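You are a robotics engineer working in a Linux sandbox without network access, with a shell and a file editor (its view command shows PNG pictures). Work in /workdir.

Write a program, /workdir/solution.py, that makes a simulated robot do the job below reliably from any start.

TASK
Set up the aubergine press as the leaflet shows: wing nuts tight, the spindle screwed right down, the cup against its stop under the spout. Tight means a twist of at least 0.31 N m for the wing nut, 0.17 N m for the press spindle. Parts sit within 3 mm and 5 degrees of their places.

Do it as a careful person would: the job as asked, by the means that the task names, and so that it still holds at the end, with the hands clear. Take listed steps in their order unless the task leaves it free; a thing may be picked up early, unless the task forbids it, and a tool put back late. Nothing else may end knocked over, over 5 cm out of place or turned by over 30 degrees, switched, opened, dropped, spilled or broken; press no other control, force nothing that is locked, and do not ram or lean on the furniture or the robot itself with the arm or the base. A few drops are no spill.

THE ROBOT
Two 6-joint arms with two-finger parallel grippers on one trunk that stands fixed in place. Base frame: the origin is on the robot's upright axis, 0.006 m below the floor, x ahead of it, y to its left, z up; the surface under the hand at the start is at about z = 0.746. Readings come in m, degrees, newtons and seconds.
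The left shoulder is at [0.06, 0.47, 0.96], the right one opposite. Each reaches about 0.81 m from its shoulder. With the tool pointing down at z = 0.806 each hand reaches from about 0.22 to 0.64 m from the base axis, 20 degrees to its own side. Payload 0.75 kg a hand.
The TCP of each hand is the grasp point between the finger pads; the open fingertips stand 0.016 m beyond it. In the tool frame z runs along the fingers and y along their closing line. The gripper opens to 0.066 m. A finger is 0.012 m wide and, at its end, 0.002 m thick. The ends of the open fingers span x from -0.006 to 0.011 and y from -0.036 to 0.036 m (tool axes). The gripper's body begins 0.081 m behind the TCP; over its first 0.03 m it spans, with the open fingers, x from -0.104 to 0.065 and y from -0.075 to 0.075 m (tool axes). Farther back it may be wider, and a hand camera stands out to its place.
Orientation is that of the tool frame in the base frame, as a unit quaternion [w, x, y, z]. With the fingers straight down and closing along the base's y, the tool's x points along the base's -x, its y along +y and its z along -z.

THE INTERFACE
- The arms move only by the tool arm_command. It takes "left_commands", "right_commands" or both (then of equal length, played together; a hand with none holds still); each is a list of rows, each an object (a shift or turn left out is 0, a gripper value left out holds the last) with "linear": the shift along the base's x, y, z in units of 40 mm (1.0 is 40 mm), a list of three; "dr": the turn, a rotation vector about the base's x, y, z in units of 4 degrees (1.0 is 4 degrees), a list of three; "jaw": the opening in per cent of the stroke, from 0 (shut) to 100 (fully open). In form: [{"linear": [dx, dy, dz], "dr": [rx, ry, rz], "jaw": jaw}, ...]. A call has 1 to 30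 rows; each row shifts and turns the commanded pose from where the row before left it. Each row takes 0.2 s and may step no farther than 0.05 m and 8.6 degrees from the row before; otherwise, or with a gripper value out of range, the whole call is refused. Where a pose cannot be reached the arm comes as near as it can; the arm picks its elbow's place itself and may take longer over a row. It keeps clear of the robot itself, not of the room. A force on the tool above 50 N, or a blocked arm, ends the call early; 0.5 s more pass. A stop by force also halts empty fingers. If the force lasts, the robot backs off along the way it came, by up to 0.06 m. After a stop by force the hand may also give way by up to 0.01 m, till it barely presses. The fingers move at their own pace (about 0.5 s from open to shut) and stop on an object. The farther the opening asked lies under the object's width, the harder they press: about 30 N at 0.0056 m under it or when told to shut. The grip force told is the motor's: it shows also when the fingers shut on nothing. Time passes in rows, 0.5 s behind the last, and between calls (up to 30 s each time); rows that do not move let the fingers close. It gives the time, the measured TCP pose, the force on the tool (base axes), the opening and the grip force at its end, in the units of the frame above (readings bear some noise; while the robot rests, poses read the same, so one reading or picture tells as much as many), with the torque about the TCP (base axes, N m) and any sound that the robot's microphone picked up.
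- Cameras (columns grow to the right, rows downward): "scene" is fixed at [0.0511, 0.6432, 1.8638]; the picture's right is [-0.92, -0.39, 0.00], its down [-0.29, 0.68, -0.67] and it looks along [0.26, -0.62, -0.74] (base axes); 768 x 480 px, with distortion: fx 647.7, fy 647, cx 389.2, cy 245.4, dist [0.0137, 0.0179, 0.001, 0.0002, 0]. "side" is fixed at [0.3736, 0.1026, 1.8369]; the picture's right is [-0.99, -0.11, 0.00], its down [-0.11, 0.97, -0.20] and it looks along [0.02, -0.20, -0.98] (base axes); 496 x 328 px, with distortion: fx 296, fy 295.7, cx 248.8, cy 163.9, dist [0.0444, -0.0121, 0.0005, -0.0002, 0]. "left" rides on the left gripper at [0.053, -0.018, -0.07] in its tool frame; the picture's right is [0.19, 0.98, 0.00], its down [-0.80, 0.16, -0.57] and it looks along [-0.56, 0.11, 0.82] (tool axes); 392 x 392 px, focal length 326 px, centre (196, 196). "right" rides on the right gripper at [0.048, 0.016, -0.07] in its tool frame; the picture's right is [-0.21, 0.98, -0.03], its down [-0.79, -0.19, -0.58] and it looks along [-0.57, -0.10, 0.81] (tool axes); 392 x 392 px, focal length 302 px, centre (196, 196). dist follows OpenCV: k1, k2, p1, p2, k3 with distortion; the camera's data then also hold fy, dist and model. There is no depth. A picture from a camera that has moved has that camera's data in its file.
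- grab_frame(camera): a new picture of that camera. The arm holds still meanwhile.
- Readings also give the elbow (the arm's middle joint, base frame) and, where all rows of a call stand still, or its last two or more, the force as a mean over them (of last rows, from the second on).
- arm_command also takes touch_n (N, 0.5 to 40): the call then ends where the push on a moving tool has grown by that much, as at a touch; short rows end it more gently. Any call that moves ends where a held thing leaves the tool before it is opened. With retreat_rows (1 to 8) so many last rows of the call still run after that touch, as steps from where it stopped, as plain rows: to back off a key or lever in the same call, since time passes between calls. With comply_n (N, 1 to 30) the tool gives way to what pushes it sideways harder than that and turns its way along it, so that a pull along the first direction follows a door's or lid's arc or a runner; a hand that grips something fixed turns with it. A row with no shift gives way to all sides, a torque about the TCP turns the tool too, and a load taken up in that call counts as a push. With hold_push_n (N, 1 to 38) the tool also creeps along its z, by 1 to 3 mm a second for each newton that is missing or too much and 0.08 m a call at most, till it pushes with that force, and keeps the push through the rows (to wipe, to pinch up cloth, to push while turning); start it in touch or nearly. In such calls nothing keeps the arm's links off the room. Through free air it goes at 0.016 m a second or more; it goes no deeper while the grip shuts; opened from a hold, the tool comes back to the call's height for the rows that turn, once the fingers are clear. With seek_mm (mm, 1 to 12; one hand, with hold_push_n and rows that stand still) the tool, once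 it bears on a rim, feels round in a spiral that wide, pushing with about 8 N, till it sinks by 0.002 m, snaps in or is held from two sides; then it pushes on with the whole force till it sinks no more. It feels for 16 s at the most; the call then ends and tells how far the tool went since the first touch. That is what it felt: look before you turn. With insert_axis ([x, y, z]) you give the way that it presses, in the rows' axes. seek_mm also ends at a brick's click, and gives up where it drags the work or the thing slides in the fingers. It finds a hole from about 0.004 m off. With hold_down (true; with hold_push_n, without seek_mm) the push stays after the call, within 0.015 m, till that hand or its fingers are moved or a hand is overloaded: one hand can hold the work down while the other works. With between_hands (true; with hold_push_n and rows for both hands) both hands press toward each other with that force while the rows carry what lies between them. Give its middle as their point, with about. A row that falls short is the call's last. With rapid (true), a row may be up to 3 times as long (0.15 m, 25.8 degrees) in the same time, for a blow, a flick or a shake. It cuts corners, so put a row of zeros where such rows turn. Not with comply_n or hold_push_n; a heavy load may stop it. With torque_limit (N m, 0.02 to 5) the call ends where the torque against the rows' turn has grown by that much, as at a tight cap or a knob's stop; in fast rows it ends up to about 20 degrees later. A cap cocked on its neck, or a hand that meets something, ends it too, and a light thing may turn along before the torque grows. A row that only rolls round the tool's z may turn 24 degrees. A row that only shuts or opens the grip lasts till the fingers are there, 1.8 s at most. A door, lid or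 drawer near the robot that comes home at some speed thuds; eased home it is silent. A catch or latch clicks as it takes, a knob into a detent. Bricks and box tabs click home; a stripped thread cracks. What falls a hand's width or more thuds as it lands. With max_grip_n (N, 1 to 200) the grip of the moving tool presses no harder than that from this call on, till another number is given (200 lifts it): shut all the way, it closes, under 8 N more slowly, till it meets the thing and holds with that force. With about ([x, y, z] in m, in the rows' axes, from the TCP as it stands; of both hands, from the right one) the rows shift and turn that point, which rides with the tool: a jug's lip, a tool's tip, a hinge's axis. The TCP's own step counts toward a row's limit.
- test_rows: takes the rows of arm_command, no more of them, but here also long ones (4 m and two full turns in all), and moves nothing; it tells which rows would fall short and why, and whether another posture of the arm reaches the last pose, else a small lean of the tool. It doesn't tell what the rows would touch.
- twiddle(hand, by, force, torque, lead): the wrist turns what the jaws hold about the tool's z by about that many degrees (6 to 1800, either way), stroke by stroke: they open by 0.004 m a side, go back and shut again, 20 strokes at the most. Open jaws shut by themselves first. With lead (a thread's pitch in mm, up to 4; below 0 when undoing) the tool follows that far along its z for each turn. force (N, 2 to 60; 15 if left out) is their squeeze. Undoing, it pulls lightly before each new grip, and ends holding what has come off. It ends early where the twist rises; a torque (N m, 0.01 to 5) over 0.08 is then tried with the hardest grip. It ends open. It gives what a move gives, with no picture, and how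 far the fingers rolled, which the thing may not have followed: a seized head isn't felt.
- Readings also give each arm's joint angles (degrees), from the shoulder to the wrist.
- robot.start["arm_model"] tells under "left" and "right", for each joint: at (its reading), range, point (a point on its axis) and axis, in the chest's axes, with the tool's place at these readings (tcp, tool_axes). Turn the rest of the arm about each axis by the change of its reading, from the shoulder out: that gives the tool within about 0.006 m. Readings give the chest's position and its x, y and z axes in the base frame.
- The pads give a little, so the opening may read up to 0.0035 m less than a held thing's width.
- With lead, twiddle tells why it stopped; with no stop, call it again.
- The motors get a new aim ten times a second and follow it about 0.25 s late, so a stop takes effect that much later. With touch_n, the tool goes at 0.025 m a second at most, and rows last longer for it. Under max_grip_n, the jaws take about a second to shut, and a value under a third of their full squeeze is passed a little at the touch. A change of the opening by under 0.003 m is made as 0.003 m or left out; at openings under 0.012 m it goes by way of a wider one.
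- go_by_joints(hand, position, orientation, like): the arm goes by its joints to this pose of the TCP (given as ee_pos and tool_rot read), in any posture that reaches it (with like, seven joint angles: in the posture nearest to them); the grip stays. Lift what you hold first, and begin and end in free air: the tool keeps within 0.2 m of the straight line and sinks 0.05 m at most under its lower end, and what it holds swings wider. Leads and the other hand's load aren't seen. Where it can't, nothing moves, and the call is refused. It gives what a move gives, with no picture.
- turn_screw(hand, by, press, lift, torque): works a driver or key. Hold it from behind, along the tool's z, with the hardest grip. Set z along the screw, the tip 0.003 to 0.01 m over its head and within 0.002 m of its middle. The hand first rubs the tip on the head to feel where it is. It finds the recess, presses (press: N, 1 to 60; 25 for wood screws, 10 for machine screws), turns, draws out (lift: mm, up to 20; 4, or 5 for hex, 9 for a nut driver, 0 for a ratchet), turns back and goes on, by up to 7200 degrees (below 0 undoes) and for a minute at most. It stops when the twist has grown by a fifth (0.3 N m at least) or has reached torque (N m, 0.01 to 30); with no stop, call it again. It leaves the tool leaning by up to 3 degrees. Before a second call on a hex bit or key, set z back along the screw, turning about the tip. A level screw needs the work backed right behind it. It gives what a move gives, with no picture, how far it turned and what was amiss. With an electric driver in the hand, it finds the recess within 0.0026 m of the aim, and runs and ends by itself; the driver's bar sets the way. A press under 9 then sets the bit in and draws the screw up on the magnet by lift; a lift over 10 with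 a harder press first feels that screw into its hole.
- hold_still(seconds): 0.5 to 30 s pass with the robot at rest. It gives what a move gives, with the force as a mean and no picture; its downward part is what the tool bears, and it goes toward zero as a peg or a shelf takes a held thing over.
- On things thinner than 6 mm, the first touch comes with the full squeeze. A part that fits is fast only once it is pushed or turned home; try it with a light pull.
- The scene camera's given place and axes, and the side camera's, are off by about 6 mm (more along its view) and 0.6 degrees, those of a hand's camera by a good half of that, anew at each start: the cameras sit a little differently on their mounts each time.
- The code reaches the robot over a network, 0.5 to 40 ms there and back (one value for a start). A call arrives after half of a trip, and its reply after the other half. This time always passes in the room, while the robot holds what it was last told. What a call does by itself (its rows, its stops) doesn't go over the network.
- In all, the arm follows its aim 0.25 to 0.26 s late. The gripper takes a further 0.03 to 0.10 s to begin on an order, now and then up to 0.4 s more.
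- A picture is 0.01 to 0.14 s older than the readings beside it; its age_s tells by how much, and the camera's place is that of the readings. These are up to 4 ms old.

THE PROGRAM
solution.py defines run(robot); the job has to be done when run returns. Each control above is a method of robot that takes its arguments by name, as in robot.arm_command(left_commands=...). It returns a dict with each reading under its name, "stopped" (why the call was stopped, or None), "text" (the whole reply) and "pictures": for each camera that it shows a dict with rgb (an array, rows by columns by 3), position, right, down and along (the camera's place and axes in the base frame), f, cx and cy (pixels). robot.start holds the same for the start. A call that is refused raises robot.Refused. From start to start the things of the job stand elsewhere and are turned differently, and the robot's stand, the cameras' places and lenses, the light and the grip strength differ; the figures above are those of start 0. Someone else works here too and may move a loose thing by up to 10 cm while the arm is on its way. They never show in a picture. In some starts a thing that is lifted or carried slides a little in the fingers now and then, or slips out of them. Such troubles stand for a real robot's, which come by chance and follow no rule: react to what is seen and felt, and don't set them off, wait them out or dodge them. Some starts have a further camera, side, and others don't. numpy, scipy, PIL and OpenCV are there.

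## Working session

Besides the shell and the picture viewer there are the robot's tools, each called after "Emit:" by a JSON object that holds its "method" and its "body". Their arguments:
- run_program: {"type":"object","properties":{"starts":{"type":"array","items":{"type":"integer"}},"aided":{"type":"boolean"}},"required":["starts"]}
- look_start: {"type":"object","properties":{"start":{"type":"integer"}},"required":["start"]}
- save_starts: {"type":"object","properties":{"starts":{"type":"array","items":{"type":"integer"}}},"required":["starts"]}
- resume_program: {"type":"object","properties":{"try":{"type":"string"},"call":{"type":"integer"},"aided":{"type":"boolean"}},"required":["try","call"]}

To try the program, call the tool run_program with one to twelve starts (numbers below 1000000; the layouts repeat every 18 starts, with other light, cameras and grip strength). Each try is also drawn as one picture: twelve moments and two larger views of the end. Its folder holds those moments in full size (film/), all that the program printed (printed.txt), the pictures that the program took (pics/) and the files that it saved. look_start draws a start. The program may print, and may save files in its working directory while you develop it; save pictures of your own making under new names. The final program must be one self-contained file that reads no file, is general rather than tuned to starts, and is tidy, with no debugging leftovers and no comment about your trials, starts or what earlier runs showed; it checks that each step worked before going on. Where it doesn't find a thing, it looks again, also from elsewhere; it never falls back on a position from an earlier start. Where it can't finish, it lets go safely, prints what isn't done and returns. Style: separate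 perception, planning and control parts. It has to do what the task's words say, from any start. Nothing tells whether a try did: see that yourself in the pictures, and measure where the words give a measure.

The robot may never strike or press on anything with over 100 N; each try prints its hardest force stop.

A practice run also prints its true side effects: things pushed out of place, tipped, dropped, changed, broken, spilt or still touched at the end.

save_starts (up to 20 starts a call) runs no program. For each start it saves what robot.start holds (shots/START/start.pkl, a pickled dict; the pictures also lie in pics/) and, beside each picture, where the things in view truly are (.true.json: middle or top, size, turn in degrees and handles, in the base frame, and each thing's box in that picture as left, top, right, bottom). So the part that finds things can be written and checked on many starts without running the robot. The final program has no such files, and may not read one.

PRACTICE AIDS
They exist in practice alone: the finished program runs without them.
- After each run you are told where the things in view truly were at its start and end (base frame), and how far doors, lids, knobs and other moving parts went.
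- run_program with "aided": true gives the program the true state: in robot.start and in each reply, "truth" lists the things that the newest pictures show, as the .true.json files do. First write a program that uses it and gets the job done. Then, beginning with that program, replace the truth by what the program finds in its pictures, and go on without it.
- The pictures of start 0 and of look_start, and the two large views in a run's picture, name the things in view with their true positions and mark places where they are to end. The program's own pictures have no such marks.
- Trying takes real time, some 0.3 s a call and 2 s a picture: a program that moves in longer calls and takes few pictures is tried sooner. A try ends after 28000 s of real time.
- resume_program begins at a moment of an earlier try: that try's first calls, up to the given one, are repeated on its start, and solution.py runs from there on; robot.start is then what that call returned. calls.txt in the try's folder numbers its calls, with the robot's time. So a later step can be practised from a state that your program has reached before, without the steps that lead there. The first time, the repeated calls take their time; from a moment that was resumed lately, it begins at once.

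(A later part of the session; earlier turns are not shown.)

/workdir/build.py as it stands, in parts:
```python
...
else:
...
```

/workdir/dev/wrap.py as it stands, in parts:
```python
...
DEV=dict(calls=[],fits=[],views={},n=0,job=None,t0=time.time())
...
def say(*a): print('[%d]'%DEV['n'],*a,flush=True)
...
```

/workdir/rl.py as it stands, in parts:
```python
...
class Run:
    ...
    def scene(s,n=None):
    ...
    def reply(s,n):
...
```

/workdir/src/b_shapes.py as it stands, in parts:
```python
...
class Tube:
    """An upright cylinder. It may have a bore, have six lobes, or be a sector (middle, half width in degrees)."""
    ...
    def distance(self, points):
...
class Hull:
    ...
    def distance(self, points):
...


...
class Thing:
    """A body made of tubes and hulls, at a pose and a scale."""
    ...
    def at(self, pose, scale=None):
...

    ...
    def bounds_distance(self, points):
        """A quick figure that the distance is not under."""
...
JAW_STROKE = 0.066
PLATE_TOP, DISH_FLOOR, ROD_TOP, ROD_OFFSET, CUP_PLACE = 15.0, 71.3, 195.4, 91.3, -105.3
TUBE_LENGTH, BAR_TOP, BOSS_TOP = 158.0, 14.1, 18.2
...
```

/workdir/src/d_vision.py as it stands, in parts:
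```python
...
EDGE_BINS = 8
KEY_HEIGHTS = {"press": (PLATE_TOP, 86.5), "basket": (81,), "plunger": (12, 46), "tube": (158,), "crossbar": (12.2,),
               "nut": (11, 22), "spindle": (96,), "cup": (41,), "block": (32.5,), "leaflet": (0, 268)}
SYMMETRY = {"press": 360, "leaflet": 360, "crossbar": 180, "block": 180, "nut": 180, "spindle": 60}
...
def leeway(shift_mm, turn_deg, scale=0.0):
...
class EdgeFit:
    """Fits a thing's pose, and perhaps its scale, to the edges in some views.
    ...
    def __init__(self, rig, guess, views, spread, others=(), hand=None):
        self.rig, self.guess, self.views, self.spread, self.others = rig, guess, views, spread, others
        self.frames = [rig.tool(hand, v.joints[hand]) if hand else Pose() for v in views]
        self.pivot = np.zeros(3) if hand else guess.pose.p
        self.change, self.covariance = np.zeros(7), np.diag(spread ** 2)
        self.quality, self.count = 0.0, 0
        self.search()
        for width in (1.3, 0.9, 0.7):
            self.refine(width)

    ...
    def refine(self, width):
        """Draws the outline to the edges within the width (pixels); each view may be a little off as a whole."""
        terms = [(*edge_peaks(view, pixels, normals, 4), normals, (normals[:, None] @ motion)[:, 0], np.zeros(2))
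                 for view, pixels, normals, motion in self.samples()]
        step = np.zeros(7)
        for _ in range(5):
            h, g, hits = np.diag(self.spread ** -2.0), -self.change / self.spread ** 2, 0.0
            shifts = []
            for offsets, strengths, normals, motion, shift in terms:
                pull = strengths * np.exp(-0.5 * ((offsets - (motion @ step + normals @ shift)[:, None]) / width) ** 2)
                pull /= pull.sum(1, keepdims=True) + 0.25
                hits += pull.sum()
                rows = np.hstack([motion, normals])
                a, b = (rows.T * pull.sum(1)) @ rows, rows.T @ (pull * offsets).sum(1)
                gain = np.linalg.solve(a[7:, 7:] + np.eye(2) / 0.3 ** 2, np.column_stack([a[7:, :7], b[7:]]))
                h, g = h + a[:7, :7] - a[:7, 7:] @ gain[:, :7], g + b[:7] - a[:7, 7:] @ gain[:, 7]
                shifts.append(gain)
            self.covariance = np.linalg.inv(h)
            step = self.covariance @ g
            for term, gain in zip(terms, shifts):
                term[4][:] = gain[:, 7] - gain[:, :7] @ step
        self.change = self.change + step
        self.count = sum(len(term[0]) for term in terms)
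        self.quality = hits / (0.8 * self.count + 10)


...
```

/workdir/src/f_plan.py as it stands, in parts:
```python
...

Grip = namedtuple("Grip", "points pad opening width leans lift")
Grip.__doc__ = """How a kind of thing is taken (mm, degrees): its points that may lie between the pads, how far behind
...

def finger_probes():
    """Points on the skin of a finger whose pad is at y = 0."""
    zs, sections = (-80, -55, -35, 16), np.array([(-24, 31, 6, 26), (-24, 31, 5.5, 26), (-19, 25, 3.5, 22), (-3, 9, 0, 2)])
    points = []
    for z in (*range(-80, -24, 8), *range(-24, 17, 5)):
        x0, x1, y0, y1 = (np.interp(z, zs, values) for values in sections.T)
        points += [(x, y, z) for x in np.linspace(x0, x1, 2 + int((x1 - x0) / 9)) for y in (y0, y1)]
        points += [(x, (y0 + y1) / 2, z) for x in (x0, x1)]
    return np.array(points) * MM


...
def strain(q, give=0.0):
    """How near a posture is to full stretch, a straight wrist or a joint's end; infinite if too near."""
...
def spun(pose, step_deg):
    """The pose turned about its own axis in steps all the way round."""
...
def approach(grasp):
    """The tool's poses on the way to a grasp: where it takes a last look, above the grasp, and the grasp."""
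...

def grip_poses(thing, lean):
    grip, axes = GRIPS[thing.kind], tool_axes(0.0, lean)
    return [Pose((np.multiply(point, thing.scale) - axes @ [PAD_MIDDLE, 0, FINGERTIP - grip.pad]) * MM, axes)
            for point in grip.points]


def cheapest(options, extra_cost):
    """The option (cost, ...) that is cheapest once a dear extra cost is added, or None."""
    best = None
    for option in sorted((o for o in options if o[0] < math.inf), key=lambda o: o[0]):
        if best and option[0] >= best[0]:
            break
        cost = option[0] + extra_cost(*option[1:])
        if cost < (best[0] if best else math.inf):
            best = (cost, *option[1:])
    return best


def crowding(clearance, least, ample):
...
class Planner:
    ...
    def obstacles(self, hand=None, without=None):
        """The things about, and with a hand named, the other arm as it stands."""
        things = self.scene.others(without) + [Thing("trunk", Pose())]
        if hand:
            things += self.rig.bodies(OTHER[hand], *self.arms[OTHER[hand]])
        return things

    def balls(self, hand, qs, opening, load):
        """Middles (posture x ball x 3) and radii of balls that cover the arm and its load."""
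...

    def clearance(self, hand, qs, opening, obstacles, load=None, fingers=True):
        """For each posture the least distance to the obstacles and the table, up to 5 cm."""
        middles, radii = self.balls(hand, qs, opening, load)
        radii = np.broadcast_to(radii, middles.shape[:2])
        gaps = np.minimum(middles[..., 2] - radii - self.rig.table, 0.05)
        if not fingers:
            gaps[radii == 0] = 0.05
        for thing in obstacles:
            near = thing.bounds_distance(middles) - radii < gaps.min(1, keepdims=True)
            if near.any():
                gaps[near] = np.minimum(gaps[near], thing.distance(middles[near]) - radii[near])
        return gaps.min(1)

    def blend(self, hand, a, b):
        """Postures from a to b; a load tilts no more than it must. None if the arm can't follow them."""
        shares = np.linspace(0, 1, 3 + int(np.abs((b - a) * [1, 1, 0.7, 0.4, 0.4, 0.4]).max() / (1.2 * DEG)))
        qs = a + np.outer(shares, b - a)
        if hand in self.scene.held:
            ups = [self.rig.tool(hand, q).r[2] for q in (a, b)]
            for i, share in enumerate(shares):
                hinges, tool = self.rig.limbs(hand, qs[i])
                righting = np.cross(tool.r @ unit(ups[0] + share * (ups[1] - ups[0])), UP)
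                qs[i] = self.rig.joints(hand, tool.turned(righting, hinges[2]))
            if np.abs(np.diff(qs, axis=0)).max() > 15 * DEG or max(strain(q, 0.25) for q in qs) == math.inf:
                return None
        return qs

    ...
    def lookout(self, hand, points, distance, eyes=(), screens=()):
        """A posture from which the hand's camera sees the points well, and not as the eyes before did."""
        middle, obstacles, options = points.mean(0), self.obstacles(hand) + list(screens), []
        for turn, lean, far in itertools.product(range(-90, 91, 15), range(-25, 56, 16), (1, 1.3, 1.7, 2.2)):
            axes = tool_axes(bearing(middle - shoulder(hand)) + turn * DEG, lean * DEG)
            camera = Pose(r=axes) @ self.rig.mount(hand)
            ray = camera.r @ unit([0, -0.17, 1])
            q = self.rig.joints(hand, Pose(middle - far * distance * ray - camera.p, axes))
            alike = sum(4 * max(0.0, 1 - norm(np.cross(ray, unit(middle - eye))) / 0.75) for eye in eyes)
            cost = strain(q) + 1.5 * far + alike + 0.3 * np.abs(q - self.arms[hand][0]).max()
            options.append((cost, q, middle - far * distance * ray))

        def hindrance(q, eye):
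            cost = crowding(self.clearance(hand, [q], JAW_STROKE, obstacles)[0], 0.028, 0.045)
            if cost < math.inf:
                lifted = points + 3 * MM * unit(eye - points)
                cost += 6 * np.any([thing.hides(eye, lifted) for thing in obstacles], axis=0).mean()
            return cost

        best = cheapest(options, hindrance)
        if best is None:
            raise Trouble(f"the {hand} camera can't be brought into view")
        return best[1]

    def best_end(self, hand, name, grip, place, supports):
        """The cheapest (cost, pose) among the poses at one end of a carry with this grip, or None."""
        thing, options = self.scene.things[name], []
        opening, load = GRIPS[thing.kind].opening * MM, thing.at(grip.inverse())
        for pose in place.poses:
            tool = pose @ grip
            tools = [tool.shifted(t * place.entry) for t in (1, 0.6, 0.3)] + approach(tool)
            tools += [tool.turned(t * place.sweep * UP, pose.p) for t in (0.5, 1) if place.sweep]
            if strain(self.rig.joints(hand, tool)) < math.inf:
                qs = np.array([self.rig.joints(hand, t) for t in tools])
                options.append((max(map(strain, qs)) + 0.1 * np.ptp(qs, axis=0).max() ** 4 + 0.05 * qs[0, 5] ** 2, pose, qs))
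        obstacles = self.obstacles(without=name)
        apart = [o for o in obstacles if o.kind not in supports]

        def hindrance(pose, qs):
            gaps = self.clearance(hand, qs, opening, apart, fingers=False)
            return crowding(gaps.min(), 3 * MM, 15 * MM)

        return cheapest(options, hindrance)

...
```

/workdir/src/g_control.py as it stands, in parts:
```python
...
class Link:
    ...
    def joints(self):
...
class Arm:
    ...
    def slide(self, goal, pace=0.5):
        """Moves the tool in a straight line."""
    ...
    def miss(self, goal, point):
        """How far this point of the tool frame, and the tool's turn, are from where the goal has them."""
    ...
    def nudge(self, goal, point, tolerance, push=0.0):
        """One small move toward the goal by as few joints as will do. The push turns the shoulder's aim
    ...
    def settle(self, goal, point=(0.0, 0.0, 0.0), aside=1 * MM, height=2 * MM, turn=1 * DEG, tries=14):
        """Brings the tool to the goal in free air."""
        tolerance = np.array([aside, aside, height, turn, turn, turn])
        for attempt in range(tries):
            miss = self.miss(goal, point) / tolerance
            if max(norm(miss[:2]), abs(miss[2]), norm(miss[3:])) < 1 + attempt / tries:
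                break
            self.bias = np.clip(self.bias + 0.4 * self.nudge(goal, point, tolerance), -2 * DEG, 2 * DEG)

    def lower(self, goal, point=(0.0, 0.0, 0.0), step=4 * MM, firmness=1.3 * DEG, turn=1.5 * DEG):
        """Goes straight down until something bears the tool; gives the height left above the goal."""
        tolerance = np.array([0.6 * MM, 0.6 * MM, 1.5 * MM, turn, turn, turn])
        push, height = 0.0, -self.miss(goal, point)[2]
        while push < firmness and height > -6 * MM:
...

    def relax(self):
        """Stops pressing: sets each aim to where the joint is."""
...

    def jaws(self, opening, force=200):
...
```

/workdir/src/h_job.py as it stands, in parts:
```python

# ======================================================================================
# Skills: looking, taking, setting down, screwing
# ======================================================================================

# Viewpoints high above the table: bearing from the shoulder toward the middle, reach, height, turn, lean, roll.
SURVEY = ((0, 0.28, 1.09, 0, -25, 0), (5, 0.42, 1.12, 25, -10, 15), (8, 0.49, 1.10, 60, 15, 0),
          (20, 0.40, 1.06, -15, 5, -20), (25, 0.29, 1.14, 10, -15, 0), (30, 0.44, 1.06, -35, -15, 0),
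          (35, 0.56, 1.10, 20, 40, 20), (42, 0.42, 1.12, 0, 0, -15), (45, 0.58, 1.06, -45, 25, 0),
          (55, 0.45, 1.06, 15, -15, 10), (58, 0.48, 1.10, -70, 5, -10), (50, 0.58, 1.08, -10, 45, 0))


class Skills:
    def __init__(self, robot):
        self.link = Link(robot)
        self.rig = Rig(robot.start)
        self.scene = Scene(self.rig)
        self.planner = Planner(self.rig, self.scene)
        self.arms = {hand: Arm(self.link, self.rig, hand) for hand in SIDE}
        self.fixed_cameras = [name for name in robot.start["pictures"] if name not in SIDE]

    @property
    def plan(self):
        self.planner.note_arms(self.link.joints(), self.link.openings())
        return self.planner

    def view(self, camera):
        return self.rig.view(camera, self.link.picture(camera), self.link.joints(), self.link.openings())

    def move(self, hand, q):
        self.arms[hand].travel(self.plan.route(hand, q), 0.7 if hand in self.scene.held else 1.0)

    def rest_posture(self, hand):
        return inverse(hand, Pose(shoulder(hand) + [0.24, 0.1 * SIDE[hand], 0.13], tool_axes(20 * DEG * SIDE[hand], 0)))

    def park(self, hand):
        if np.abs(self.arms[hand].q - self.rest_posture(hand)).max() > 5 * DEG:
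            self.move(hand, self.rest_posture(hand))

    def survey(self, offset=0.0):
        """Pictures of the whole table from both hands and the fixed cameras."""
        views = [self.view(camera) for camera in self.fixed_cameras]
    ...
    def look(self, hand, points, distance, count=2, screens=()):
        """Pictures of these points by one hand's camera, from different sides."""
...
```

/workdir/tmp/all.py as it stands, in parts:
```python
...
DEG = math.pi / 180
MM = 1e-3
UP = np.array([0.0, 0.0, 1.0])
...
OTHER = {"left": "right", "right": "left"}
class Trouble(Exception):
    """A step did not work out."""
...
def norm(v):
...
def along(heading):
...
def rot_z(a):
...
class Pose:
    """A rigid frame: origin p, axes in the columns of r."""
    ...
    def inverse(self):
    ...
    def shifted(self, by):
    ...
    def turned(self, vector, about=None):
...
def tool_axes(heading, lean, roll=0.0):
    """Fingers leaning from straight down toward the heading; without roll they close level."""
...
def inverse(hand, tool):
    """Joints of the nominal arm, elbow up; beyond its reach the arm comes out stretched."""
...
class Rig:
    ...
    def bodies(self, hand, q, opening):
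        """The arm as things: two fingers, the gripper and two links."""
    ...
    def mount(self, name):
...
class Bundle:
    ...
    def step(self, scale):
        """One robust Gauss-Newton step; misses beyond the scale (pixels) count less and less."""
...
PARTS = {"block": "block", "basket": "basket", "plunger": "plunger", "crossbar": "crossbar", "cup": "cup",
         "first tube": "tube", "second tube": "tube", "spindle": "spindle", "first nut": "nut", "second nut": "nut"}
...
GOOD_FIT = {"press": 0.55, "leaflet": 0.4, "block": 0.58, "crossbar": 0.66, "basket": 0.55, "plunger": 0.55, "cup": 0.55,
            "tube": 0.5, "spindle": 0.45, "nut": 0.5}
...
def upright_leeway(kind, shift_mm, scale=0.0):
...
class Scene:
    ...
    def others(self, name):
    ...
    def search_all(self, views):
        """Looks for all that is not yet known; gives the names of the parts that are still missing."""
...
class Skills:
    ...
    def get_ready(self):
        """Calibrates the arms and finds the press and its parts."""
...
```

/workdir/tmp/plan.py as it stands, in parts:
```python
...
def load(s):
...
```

```bash
cd /workdir && python3 - <<'EOF'
s=open('src/d_vision.py').read()
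s=s.replace('"plunger": (12, 46), "tube": (158,), "crossbar": (12.2,),','"plunger": (13, 45.7), "tube": (158,), "crossbar": (15,),').replace('"spindle": (96,)','"spindle": (94.8,)').replace("(PLATE_TOP, 86.5)","(PLATE_TOP, 86)")
s=s.replace("self.quality, self.count = 0.0, 0\n","self.quality, self.weakest, self.count = 0.0, 0.0, 0\n")
s=s.replace("-self.change / self.spread ** 2, 0.0\n            shifts = []","-self.change / self.spread ** 2, []\n            shifts = []").replace("hits += pull.sum()","hits.append(pull.sum())")
s=s.replace("""        self.count = sum(len(term[0]) for term in terms)
        self.quality = hits / (0.8 * self.count + 10)
""","""        counts = np.array([len(term[0]) for term in terms])
        self.count = counts.sum()
        self.quality = sum(hits) / (0.8 * self.count + 10)
        self.weakest = ((np.array(hits) + 5) / (0.8 * counts + 5)).min(initial=self.quality)
""")
open('src/d_vision.py','w').write(s)

s=open('src/f_plan.py').read()
old=s[s.index('Grip = namedtuple'):s.index('def finger_probes')]
new='''Grip = namedtuple("Grip", "points pad opening width force leans lift")
Grip.__doc__ = """How a kind of thing is taken (mm, N, degrees): its points that may lie between the pads, how far behind
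the fingertips, the opening before and in the grip, the squeeze, the tool's leans, and the straight lift.
Points and leans are listed best first."""
GRIPS = {
    "basket": Grip(((0, 47.4, 72), (0, -47.4, 72)), 9, 24, 2, 200, (10, 20, 30, 38, 45), 35),
    "plunger": Grip(((0, 0, 37),), 7, 50, 30, 200, (25, 35, 42, 48, 54, 12, 0), 30),
    "tube": Grip(((0, 0, 140),), 12, 42, 20, 200, (50, 60, 40, 70, 30, 78, 20), 45),
    "crossbar": Grip(((0, 0, 9), (-14, 0, 9), (-28, 0, 9)), 4, 54, 34, 200, (20, 30, 38, 44, 49, 10), 35),
    "nut": Grip(((0, 0, 8),), 3, 36, 18, 200, (15, 22, 28, 34, 40, 46, 5), 30),
    "spindle": Grip(((0, 0, 87),), 10, 66, 48, 200, (15, 25, 32, 39, 46, 53, 60, 5), 50),
    "cup": Grip(((0, 0, 31),), 9, 66, 55, 15, (30, 38, 45, 20, 52, 10), 30),
}
PAD_MIDDLE, FINGERTIP = 3.0, 16.0
HOVER = 14 * MM
RELAY_COST = 1.5

Place = namedtuple("Place", "poses entry sweep", defaults=(0.0,))
Place.__doc__ = """One end of a carry: poses that will do, the offset of the way in, a turn to leave room for."""
Leg = namedtuple("Leg", "cost hand start grip goal")
Leg.__doc__ = """One carry: the thing's pose at each end, and the tool's pose in the thing's frame."""


'''
s=s.replace(old,new)
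old=s[s.index('def grip_poses'):s.index('def cheapest')]
new='''def alike(thing):
    """The poses in which the thing would look just as it does."""
    return spun(thing.pose, SYMMETRY.get(thing.kind, 10))


def grip_pose(point_mm, pad_mm, lean):
    axes = tool_axes(0.0, lean)
    return Pose((point_mm - axes @ [PAD_MIDDLE, 0, FINGERTIP - pad_mm]) * MM, axes)


def grips(thing):
    """The ways to take a thing: cost, hand, and the tool's pose in the thing's frame."""
    spec = GRIPS[thing.kind]
    return [(0.08 * rank + 0.02 * abs(point[0]), hand, grip_pose(np.multiply(point, thing.scale), spec.pad, lean * DEG))
            for hand in SIDE for rank, lean in enumerate(spec.leans) for point in spec.points]


def best_leg(thing, takes, puts):
    """The cheapest carry, given each grip's best (cost, pose) at its two ends."""
    legs = [Leg(cost + take[0] + 1.5 * put[0], hand, take[1], grip, put[1])
            for (cost, hand, grip), take, put in zip(grips(thing), takes, puts) if take and put]
    return min(legs, key=lambda leg: leg.cost, default=Leg(math.inf, *[None] * 4))


'''
s=s.replace(old,new)
s=s.replace('''            alike = sum(4 * max''','''            sameness = sum(4 * max''').replace("1.5 * far + alike +","1.5 * far + sameness +")
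old=s[s.index('    def clearance'):s.index('    def blend')]
new='''    def clearance(self, hand, qs, opening, obstacles, load=None, finger_bonus=0.0):
        """For each posture the least distance to the obstacles and the table, up to 5 cm."""
        middles, radii = self.balls(hand, qs, opening, load)
        radii = np.broadcast_to(np.where(radii, radii, -finger_bonus), middles.shape[:2])
        gaps = np.minimum(middles[..., 2] - np.minimum(radii, 9 * radii) - self.rig.table, 0.05)
        for thing in obstacles:
            near = thing.bounds_distance(middles) - radii < gaps.min(1, keepdims=True)
            if near.any():
                gaps[near] = np.minimum(gaps[near], thing.distance(middles[near]) - radii[near])
        return gaps.min(1)

'''
s=s.replace(old,new)
old=s[s.index('    def best_end'):]
new='''    def best_end(self, hand, name, grip, place):
        """The cheapest (cost, pose) among the poses at one end of a carry with this grip, or None."""
        options = []
        for pose in place.poses:
            tool = pose @ grip
            if tool.r[2, 2] < 0 and strain(self.rig.joints(hand, tool)) < math.inf:
                tools = [tool.shifted(t * place.entry) for t in (1, 0.6, 0.3)] + approach(tool)
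                tools += [tool.turned(t * place.sweep * UP, pose.p) for t in (0.5, 1) if place.sweep]
                qs = np.array([self.rig.joints(hand, t) for t in tools])
                cost = max(map(strain, qs)) + 0.05 * np.ptp(qs, axis=0).max() ** 4 + 0.05 * qs[0, 5] ** 2
                options.append((cost, pose, qs))
        obstacles, opening = self.obstacles(without=name), GRIPS[PARTS[name]].opening * MM
        return cheapest(options, lambda pose, qs: crowding(
            self.clearance(hand, qs, opening, obstacles, finger_bonus=3 * MM).min(), 3 * MM, 13 * MM))

    def ends(self, name, place):
        return [self.best_end(hand, name, grip, place) for _, hand, grip in grips(self.scene.things[name])]

    def spare_places(self, name, thing):
        """Free places on the table where both hands reach, the roomiest first."""
        obstacles, places = self.obstacles(without=name), []
        spots = np.array(list(itertools.product(np.arange(0.25, 0.46, 0.02), np.arange(-0.14, 0.15, 0.02),
                                                [self.rig.table])))
        for yaw in range(0, 180, 20) if SYMMETRY.get(thing.kind) == 180 else [0]:
            points = spots[:, None] + thing.at(Pose(r=rot_z(yaw * DEG))).surface()[::3]
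            room = np.min([obstacle.distance(points).min(1) for obstacle in obstacles], axis=0)
            for side in (-0.05, 0.05):
                best = np.argmax(np.minimum(room, 0.07) - 0.25 * norm(spots[:, :2] - [0.3, side]))
                if room[best] > 0.02:
                    places.append((room[best], Place(alike(thing.at(Pose(spots[best], rot_z(yaw * DEG)))), HOVER * UP)))
        return [place for _, place in sorted(places, key=lambda item: -item[0])]

    def carry(self, name, place):
        """The next carry toward the place, and the spare place where it ends if the thing has to change hands."""
        thing = self.scene.things[name]
        takes, puts = self.ends(name, Place(alike(thing), GRIPS[thing.kind].lift * MM * UP)), self.ends(name, place)
        direct = best_leg(thing, takes, puts)
        options = [(direct.cost, direct, None)]
        if direct.cost > RELAY_COST and thing.kind != "spindle":
            for spare in self.spare_places(name, thing):
                between = self.ends(name, spare)
                first = best_leg(thing, takes, between)
                options.append((first.cost + best_leg(thing, between, puts).cost + RELAY_COST, first, spare))
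        cost, leg, spare = min(options, key=lambda option: option[0])
        if cost == math.inf:
            raise Trouble(f"no hand can carry the {name} from where it lies")
        return leg, spare
'''
s=s.replace(old,new)
open('src/f_plan.py','w').write(s)

s=open('src/g_control.py').read()
s=s.replace("self.bias + 0.4 * self.nudge","self.bias + 0.3 * self.nudge")
s=s.replace("def lower(self, goal, point=(0.0, 0.0, 0.0), step=4 * MM, firmness=1.3 * DEG, turn=1.5 * DEG):","def lower(self, goal, point=(0.0, 0.0, 0.0), firmness=1.3 * DEG):")
old=s[s.index('        tolerance = np.array([0.6 * MM'):s.index('    def relax')]
new='''        tolerance, step = np.array([0.6 * MM, 0.6 * MM, 1.5 * MM, DEG, DEG, DEG]), 3.5 * MM
        push, height = 0.0, -self.miss(goal, point)[2]
        while push < firmness and height > 0:
            self.nudge(goal.shifted((height - step) * UP), point, tolerance, push + 1e-6)
            sunk, height = height + self.miss(goal, point)[2], -self.miss(goal, point)[2]
            push = push + 0.45 * DEG if sunk < 0.9 * MM else max(push - 0.3 * DEG * (sunk > step), 0.0)
        return height

'''
s=s.replace(old,new).replace('"""Goes straight down until something bears the tool; gives the height left above the goal."""','"""Goes straight down to the goal, or until something bears the tool; gives the height that is left."""')
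open('src/g_control.py','w').write(s)

s=open('src/h_job.py').read()
s+='''
    def refit(self, name, views, spread):
        """Corrects where a thing stands; tells whether all the views show it there."""
        fit = self.scene.fit(name, self.scene.things[name], views, spread)
        if fit and fit.weakest > 0.75 * GOOD_FIT[fit.thing.kind]:
            self.scene.things[name] = fit.thing
            return True
        return False

    def refit_held(self, hand, views, spread):
        fit = EdgeFit(self.rig, self.scene.held[hand], views, spread, self.scene.others(None), hand)
        if fit.quality > 0.9 * GOOD_FIT[fit.thing.kind]:
            self.scene.held[hand] = fit.thing
            return True
        return False

    def find(self, name):
        """Looks for a thing that is not where it was: near that place first, then all over the table."""
        last = self.scene.things.pop(name)
        hand = "left" if last.pose.p[1] > -0.05 else "right"
        self.park(OTHER[hand])
        around = np.array([last.pose.p + 0.08 * along(a * DEG) + 0.02 * UP for a in range(0, 360, 45)])
        views = self.look(hand, around, 0.36, 3, [Thing("zone", last.pose, solids=[Tube(130, 0, 60)])])
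        views += [self.view(camera) for camera in self.fixed_cameras]
        if name in self.scene.search_all(views):
            raise Trouble(f"the {name} was not found")

    def take(self, name, leg):
        """Picks a thing up; tells whether it was still at its place."""
        hand, arm, things = leg.hand, self.arms[leg.hand], self.scene.things
        spec = GRIPS[PARTS[name]]
        things[name] = things[name].at(leg.start)
        self.park(OTHER[hand])
        arm.jaws(JAW_STROKE)
        eye = approach(leg.start @ leg.grip)[0] @ self.rig.mount(hand).p
        self.move(hand, self.plan.lookout(hand, things[name].surface()[::4], 0.19, [eye]))
        views = [self.view(hand)]
        if not self.refit(name, views, upright_leeway(PARTS[name], 2)):
            return False
        self.move(hand, self.rig.joints(hand, approach(things[name].pose @ leg.grip)[0]))
        if not self.refit(name, views + [self.view(hand)], upright_leeway(PARTS[name], 2)):
            return False
        _, above, grasp = approach(things[name].pose @ leg.grip)
        arm.jaws(spec.opening * MM)
        arm.slide(above)
        arm.settle(above, aside=1.5 * MM, height=4 * MM)
        arm.slide(grasp.shifted(2 * MM * UP), 0.25)
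        arm.settle(grasp, height=1.3 * MM)
        say("grasp miss", arm.miss(grasp, (0, 0, 0))[:3] / MM)
        arm.jaws(0.0, spec.force)
        say("opening", arm.opening / MM, self.link.reply[hand + "_gripper_force"])
        held = arm.tool.inverse() @ things[name].pose
        held = held.shifted([0, leg.grip.inverse().p[1] - held.p[1], 0])
        self.scene.held[hand] = things.pop(name).at(held)
        arm.slide(arm.tool.shifted(spec.lift * MM * UP), 0.3)
        self.refit_held(hand, [self.view(hand)], leeway((1.5, 1, 1.5), (3, 3, 3)))
        return True

    def measure(self, hand, base, points):
        """Has the other hand see where the held thing is against its base."""
        views = self.look(OTHER[hand], points, 0.17 + norm(np.ptp(points, axis=0)) / 2)
        if base:
            self.refit(base, views, leeway((1, 1, 1), (0, 0, 0.3 * (base in SYMMETRY))))
        return self.refit_held(hand, views, leeway((2, 2, 2), (3, 3, 3)))

    def tool_for(self, hand, pose):
        """The tool's pose that brings the held thing to this pose."""
        return pose @ self.scene.held[hand].pose.inverse()

    def let_go(self, hand, name):
        arm, spec = self.arms[hand], GRIPS[PARTS[name]]
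        arm.relax()
        held = self.scene.held.pop(hand)
        self.scene.things[name] = held.at(arm.tool @ held.pose)
        arm.jaws(min(arm.opening + 8 * MM, spec.opening * MM))
        arm.jaws(spec.opening * MM)
        away, above, _ = approach(arm.tool)
        arm.slide(above, 0.3)
        arm.slide(away)

    def insert(self, hand, base, seat, depth):
        """Lowers the held thing into its seat, a pose in its base's frame, which it enters from this height."""
        arm = self.arms[hand]
        for _ in range(4):
            pose = self.scene.things[base].pose @ seat if base else seat
            self.move(hand, self.rig.joints(hand, self.tool_for(hand, pose).shifted((depth + HOVER) * UP)))
            surface = self.scene.held[hand].at(pose.shifted((depth + HOVER / 2) * UP)).surface()
            self.measure(hand, base, surface[surface[:, 2] < surface[:, 2].min() + 0.03][::3])
            pose = self.scene.things[base].pose @ seat if base else seat
            goal, point = self.tool_for(hand, pose), self.scene.held[hand].pose.p
            arm.slide(goal.shifted((depth + 8 * MM) * UP), 0.3)
            arm.settle(goal.shifted((depth + 5 * MM) * UP), point, aside=0.7 * MM, turn=0.8 * DEG)
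            if depth > 15 * MM:
                if arm.lower(goal.shifted((depth - 9 * MM) * UP), point) > 0:
                    arm.slide(goal.shifted((depth + HOVER) * UP), 0.3)
                    continue
                arm.slide(goal.shifted(6 * MM * UP), 0.3)
            left = arm.lower(goal.shifted(-10 * MM * UP), point) - 10 * MM
            say("left", left / MM)
            if left < 4 * MM:
                return
            arm.slide(goal.shifted((depth + HOVER) * UP), 0.3)
        raise Trouble("it does not go into its seat")
'''
open('src/h_job.py','w').write(s)
s=open('src/f_plan.py').read()
s=s.replace("""            things += self.rig.bodies(OTHER[hand], *self.arms[OTHER[hand]])
""","""            (q, opening), load = self.arms[OTHER[hand]], self.scene.held.get(OTHER[hand])
            things += self.rig.bodies(OTHER[hand], q, opening)
            things += [load.at(self.rig.tool(OTHER[hand], q) @ load.pose)] if load else []
""").replace("the other arm as it stands.","the other arm and its load.")
open('src/f_plan.py','w').write(s)
open('src/i_steps.py','w').write('''

# ======================================================================================
# The job
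# ======================================================================================

BAR_SEAT = PLATE_TOP + TUBE_LENGTH
Step = namedtuple("Step", "name base point rim")
Step.__doc__ = """A part, what it goes onto, its place there, and the height at which it first meets that (mm)."""
STEPS = (
    Step("basket", "press", (0, 0, DISH_FLOOR), 81),
    Step("plunger", "basket", (0, 0, 54), 81),
    Step("first tube", "press", (0, ROD_OFFSET, PLATE_TOP), ROD_TOP),
    Step("second tube", "press", (0, -ROD_OFFSET, PLATE_TOP), ROD_TOP),
    Step("crossbar", "press", (0, 0, BAR_SEAT), ROD_TOP),
    Step("first nut", "press", (0, ROD_OFFSET, ROD_TOP), ROD_TOP),
    Step("second nut", "press", (0, -ROD_OFFSET, ROD_TOP), ROD_TOP),
    Step("spindle", "crossbar", (0, 0, BOSS_TOP), BOSS_TOP),
    Step("cup", "press", (CUP_PLACE - 24, 0, PLATE_TOP), PLATE_TOP),
)


def place_of(step, scene):
    base, kind = scene.things[step.base], PARTS[step.name]
    poses = spun(Pose(base.point(*step.point), rot_z(base.pose.yaw + 90 * DEG)), 180 if kind == "crossbar" else 10)
    depth = (step.rim - step.point[2]) * base.scale * MM
    return Place(poses, (depth + HOVER) * UP, -30 * DEG * (kind in ("nut", "spindle")))


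class Job(Skills):
    def bring(self, step):
        """Carries a part to its seat, by way of the table if it has to change hands; gives the hand that holds it."""
        for _ in range(6):
            place = place_of(step, self.scene)
            leg, spare = self.plan.carry(step.name, place)
            say("LEG", step.name, leg.hand, "%.2f" % leg.cost, "relay" if spare else "", "lean %.0f" % (180 - leg.grip.tilt / DEG))
            if not self.take(step.name, leg):
                self.find(step.name)
            elif spare:
                self.insert(leg.hand, None, leg.goal, 0.0)
                self.let_go(leg.hand, step.name)
                self.scene.things[step.name] = self.scene.things[step.name].at(leg.goal)
            else:
                seat = self.scene.things[step.base].pose.inverse() @ leg.goal
                self.insert(leg.hand, step.base, seat, place.entry[2] - HOVER)
                return leg.hand
        raise Trouble(f"the {step.name} could not be fetched")
''')
EOF
cat tmp/plan.py
```

```text
from measure import *
def load(s):
    tz,T=pickle.load(open('tmp/layouts.pkl','rb'))[s]
    st=pickle.load(open(f'shots/{s}/start.pkl','rb')); rig=Rig(st); rig.table=tz; sc=Scene(rig)
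    for k,p,r,c in T:
        n=k if k not in('tube','nut') else ('second ' if 'first '+k in sc.things else 'first ')+k
        sc.things[n]=Thing(k,Pose(p,r),c)
    return rig,sc,Planner(rig,sc)
if __name__=='__main__':
  for s in range(18):
    rig,sc,pl=load(s); pr=sc.things['press']; out=[]; t=time.time()
    def P(x,y,z,e,step=10,yaw=0,sweep=0): return Place(spun(Pose(pr.point(x,y,z),pr.pose.r@rot_z(yaw*DEG)),step),pr.pose.r@np.array(e)*MM,sweep*DEG)
    for n,p in (('basket',P(0,0,70,(0,0,28))),('plunger',P(0,0,120,(0,0,42))),('first tube',P(0,91,15,(0,0,195*pr.scale))),('second tube',P(0,-91,15,(0,0,195*pr.scale))),('crossbar',P(0,0,173,(0,0,38),180,90)),
        ('first nut',P(0,-91,192,(0,0,20),sweep=-60)),('second nut',P(0,91,192,(0,0,20),sweep=-60)),('spindle',P(0,0,180,(0,0,22),sweep=-60)),('cup',P(-108,0,15,(-22,0,20)))):
        L=pl.legs(n,sc.things[n].pose,p)
        out.append('%s %s'%(n[-4:],'%s%2d %.1f'%(L[0].hand[0],round(np.arccos(-L[0].grip.r[2,2])/DEG),L[0].cost) if L else '-------'))
        sc.things[n]=sc.things[n].at(p.poses[0])
    print('%2d'%s,' | '.join(out),'%.1fs'%(time.time()-t))
```

```bash
cd /workdir && python3 - <<'EOF'
s=open('tmp/plan.py').read()
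s=s[:s.index("if __name__")]+'''def one(s):
    rig,sc,pl=load(s); out=[]; t=time.time()
    for st in STEPS:
        p=place_of(st,sc); o=st.name[-4:]
        for k in range(3):
            try: leg,spare=pl.carry(st.name,p)
            except Trouble: o+=' -------'; break
            o+=' %s%2d %.1f'%(leg.hand[0],round(180-leg.grip.tilt/DEG),leg.cost)
            if st.name=='crossbar': o+='(%d)'%((leg.grip@np.array([3,0,12])*1)[0]*0+(leg.grip@(np.array([3,0,12])*MM))[0]/MM)
            sc.things[st.name]=sc.things[st.name].at(leg.goal)
            if not spare: break
        sc.things[st.name]=sc.things[st.name].at(p.poses[0]); out.append(o)
    return '%2d '%s+'|'.join(out)+' %.0fs'%(time.time()-t)
if __name__=='__main__':
    from multiprocessing import Pool
    for l in Pool(2).imap(one,[int(a) for a in sys.argv[1:]] or range(18)): print(l,flush=True)
'''
open('tmp/plan.py','w').write(s)
EOF
OMP_NUM_THREADS=1 OPENBLAS_NUM_THREADS=1 timeout 560 python3 tmp/plan.py
```

```text
 0 sket r38 0.4|nger r42 1.3|tube r40 0.5|tube r50 0.2|sbar r20 0.4(0)| nut l15 0.2 r28 0.3| nut -------|ndle r25 0.1|cup l45 2.3 4s
 1 sket l30 0.3|nger l35 0.2|tube r50 0.4 l50 0.2|tube r50 0.2|sbar r20 0.2(0) l49 1.1(-13)| nut l22 0.3| nut l15 0.2 r34 0.4|ndle r53 1.0|cup l30 0.2 5s
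 2 sket l38 0.5|nger l42 0.4|tube r50 0.3 l50 0.2|tube r50 0.3|sbar r20 0.5(0) l49 3.2(-27)| nut l28 0.5| nut l15 0.1 r34 0.5|ndle r53 1.2|cup l30 0.3 5s
 3 sket r38 0.7|nger l54 1.6|tube r50 0.3 l60 0.5|tube r50 0.2|sbar r38 0.6(0)| nut l15 1.2 l46 0.8| nut l15 0.2 r15 0.0|ndle r39 0.4|cup l30 0.8 4s
 4 sket r45 1.0|nger l42 1.6 r35 0.2|tube r50 0.3 l70 1.0|tube r50 0.2|sbar r44 0.7(0)| nut l46 1.9| nut l15 0.5 r15 0.1|ndle r39 0.4|cup l45 2.4 4s
 5 sket l45 0.5|nger l48 0.7|tube r50 0.3 l50 0.4|tube r50 0.2|sbar r44 1.1(-13)| nut l34 0.7| nut l15 0.2 r22 0.1|ndle r46 0.6|cup l30 0.6 3s
 6 sket l38 0.5|nger l42 1.0|tube r50 0.3 l50 0.2|tube r50 0.2|sbar r49 1.7(-28)| nut l28 0.4| nut l15 0.2 r28 0.3|ndle r53 0.7|cup l30 0.2 4s
 7 sket l10 0.0 r20 0.1|nger l35 1.1 r25 0.1|tube r50 2.4|tube r50 0.2|sbar r30 0.4(0)| nut l46 0.9| nut -------|ndle r32 0.3|cup l38 0.9 4s
 8 sket l45 1.4|nger l48 1.2|tube r50 0.4 l60 0.5|tube r50 0.2|sbar r38 0.9(0)| nut l40 0.8| nut l15 0.2 r15 0.0|ndle r39 0.3|cup l30 0.5 3s
 9 sket l10 0.0 r10 0.1|nger -------|tube r78 1.6|tube r50 0.2|sbar r30 0.4(0)| nut l46 2.3| nut l15 0.2 r15 0.0|ndle r32 0.3|cup l45 2.4 5s
10 sket l45 0.7|nger l42 0.5|tube r50 0.4 l50 0.3|tube r50 0.2|sbar r49 3.1(-26)| nut l34 0.6| nut l22 1.2 r28 0.5|ndle r53 0.8|cup l38 1.2 4s
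11 sket r45 1.6|nger l54 1.7|tube r50 0.3 l60 0.4|tube r50 0.2|sbar r44 1.3(-12)| nut l40 0.7| nut l15 0.1 r22 0.1|ndle r46 0.5|cup l38 0.5 4s
12 sket l45 1.7|nger l48 3.3|tube r50 0.4 l60 0.5|tube r50 0.2|sbar r44 0.8(0)| nut l40 0.8| nut l22 0.4 r22 0.2|ndle r39 0.4|cup l30 0.4 4s
13 sket l45 0.6|nger l48 0.5|tube r50 0.3 l50 0.3|tube r50 0.2|sbar r49 0.8(0)| nut l34 0.5| nut l15 0.2 r22 0.1|ndle r46 0.5|cup l30 0.1 3s
14 sket l45 0.7|nger l42 0.8|tube r50 0.4 l50 0.3|tube r50 0.2|sbar r44 1.3(-13)| nut l40 0.8| nut l15 0.4 r22 0.1|ndle r46 0.6|cup l30 0.4 3s
15 sket r30 0.2|nger l54 3.4|tube r50 0.4 l60 0.5|tube r50 0.2|sbar r38 1.4(0)| nut l46 0.8| nut l34 1.6 r15 0.1|ndle r39 0.4|cup l30 0.6 3s
16 sket r30 0.3|nger l54 1.4|tube r50 0.3 l60 0.5|tube r50 0.2|sbar r38 0.9(0)| nut l46 1.1| nut l15 0.2 r22 0.1|ndle r39 0.5|cup l38 0.6 3s
17 sket l45 0.7|nger l42 0.8|tube r50 0.3 l50 0.2|tube r50 0.2|sbar r49 1.8(-27)| nut l40 0.7| nut l15 0.2 r28 0.3|ndle r53 0.8|cup l30 0.2 4s
```

```bash
cd /workdir && cat >> dev/wrap.py <<'EOF'
TN={'basket':'basket','plunger':'plunger','tube':'tube','crossbar':'crossbar','nut':'nut','spindle':'spindle','cup':'cup','block':'block'}
def tr(kind): return ' ; '.join('%s yaw %s tilt %s z %s'%(t['centre'],t['yaw'],t['tilt'],t['foot_top_z'])+''.join(' %s=%s'%kv for kv in t.items() if kv[0] not in('name','centre','yaw','tilt','foot_top_z','size')) for t in DEV.get('truth',{}).get('now',[]) if kind in t['name'])
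EOF
cat > exp/x1.py <<'EOF'
def experiment(j):
    j.get_ready()
    for n,t in j.scene.things.items(): say(n,t.pose.p/MM,'%.1f %.3f'%(t.pose.yaw/DEG,t.scale))
    for st in STEPS[:6]:
        say('=====',st.name)
        h=j.bring(st); k=PARTS[st.name]; say('truth',tr(k))
        if k=='nut': break
        j.let_go(h,st.name); say('truth',tr(k),'believed',j.scene.things[st.name].pose.p/MM)
EOF
python3 build.py x1
```

```text
(no output)
```

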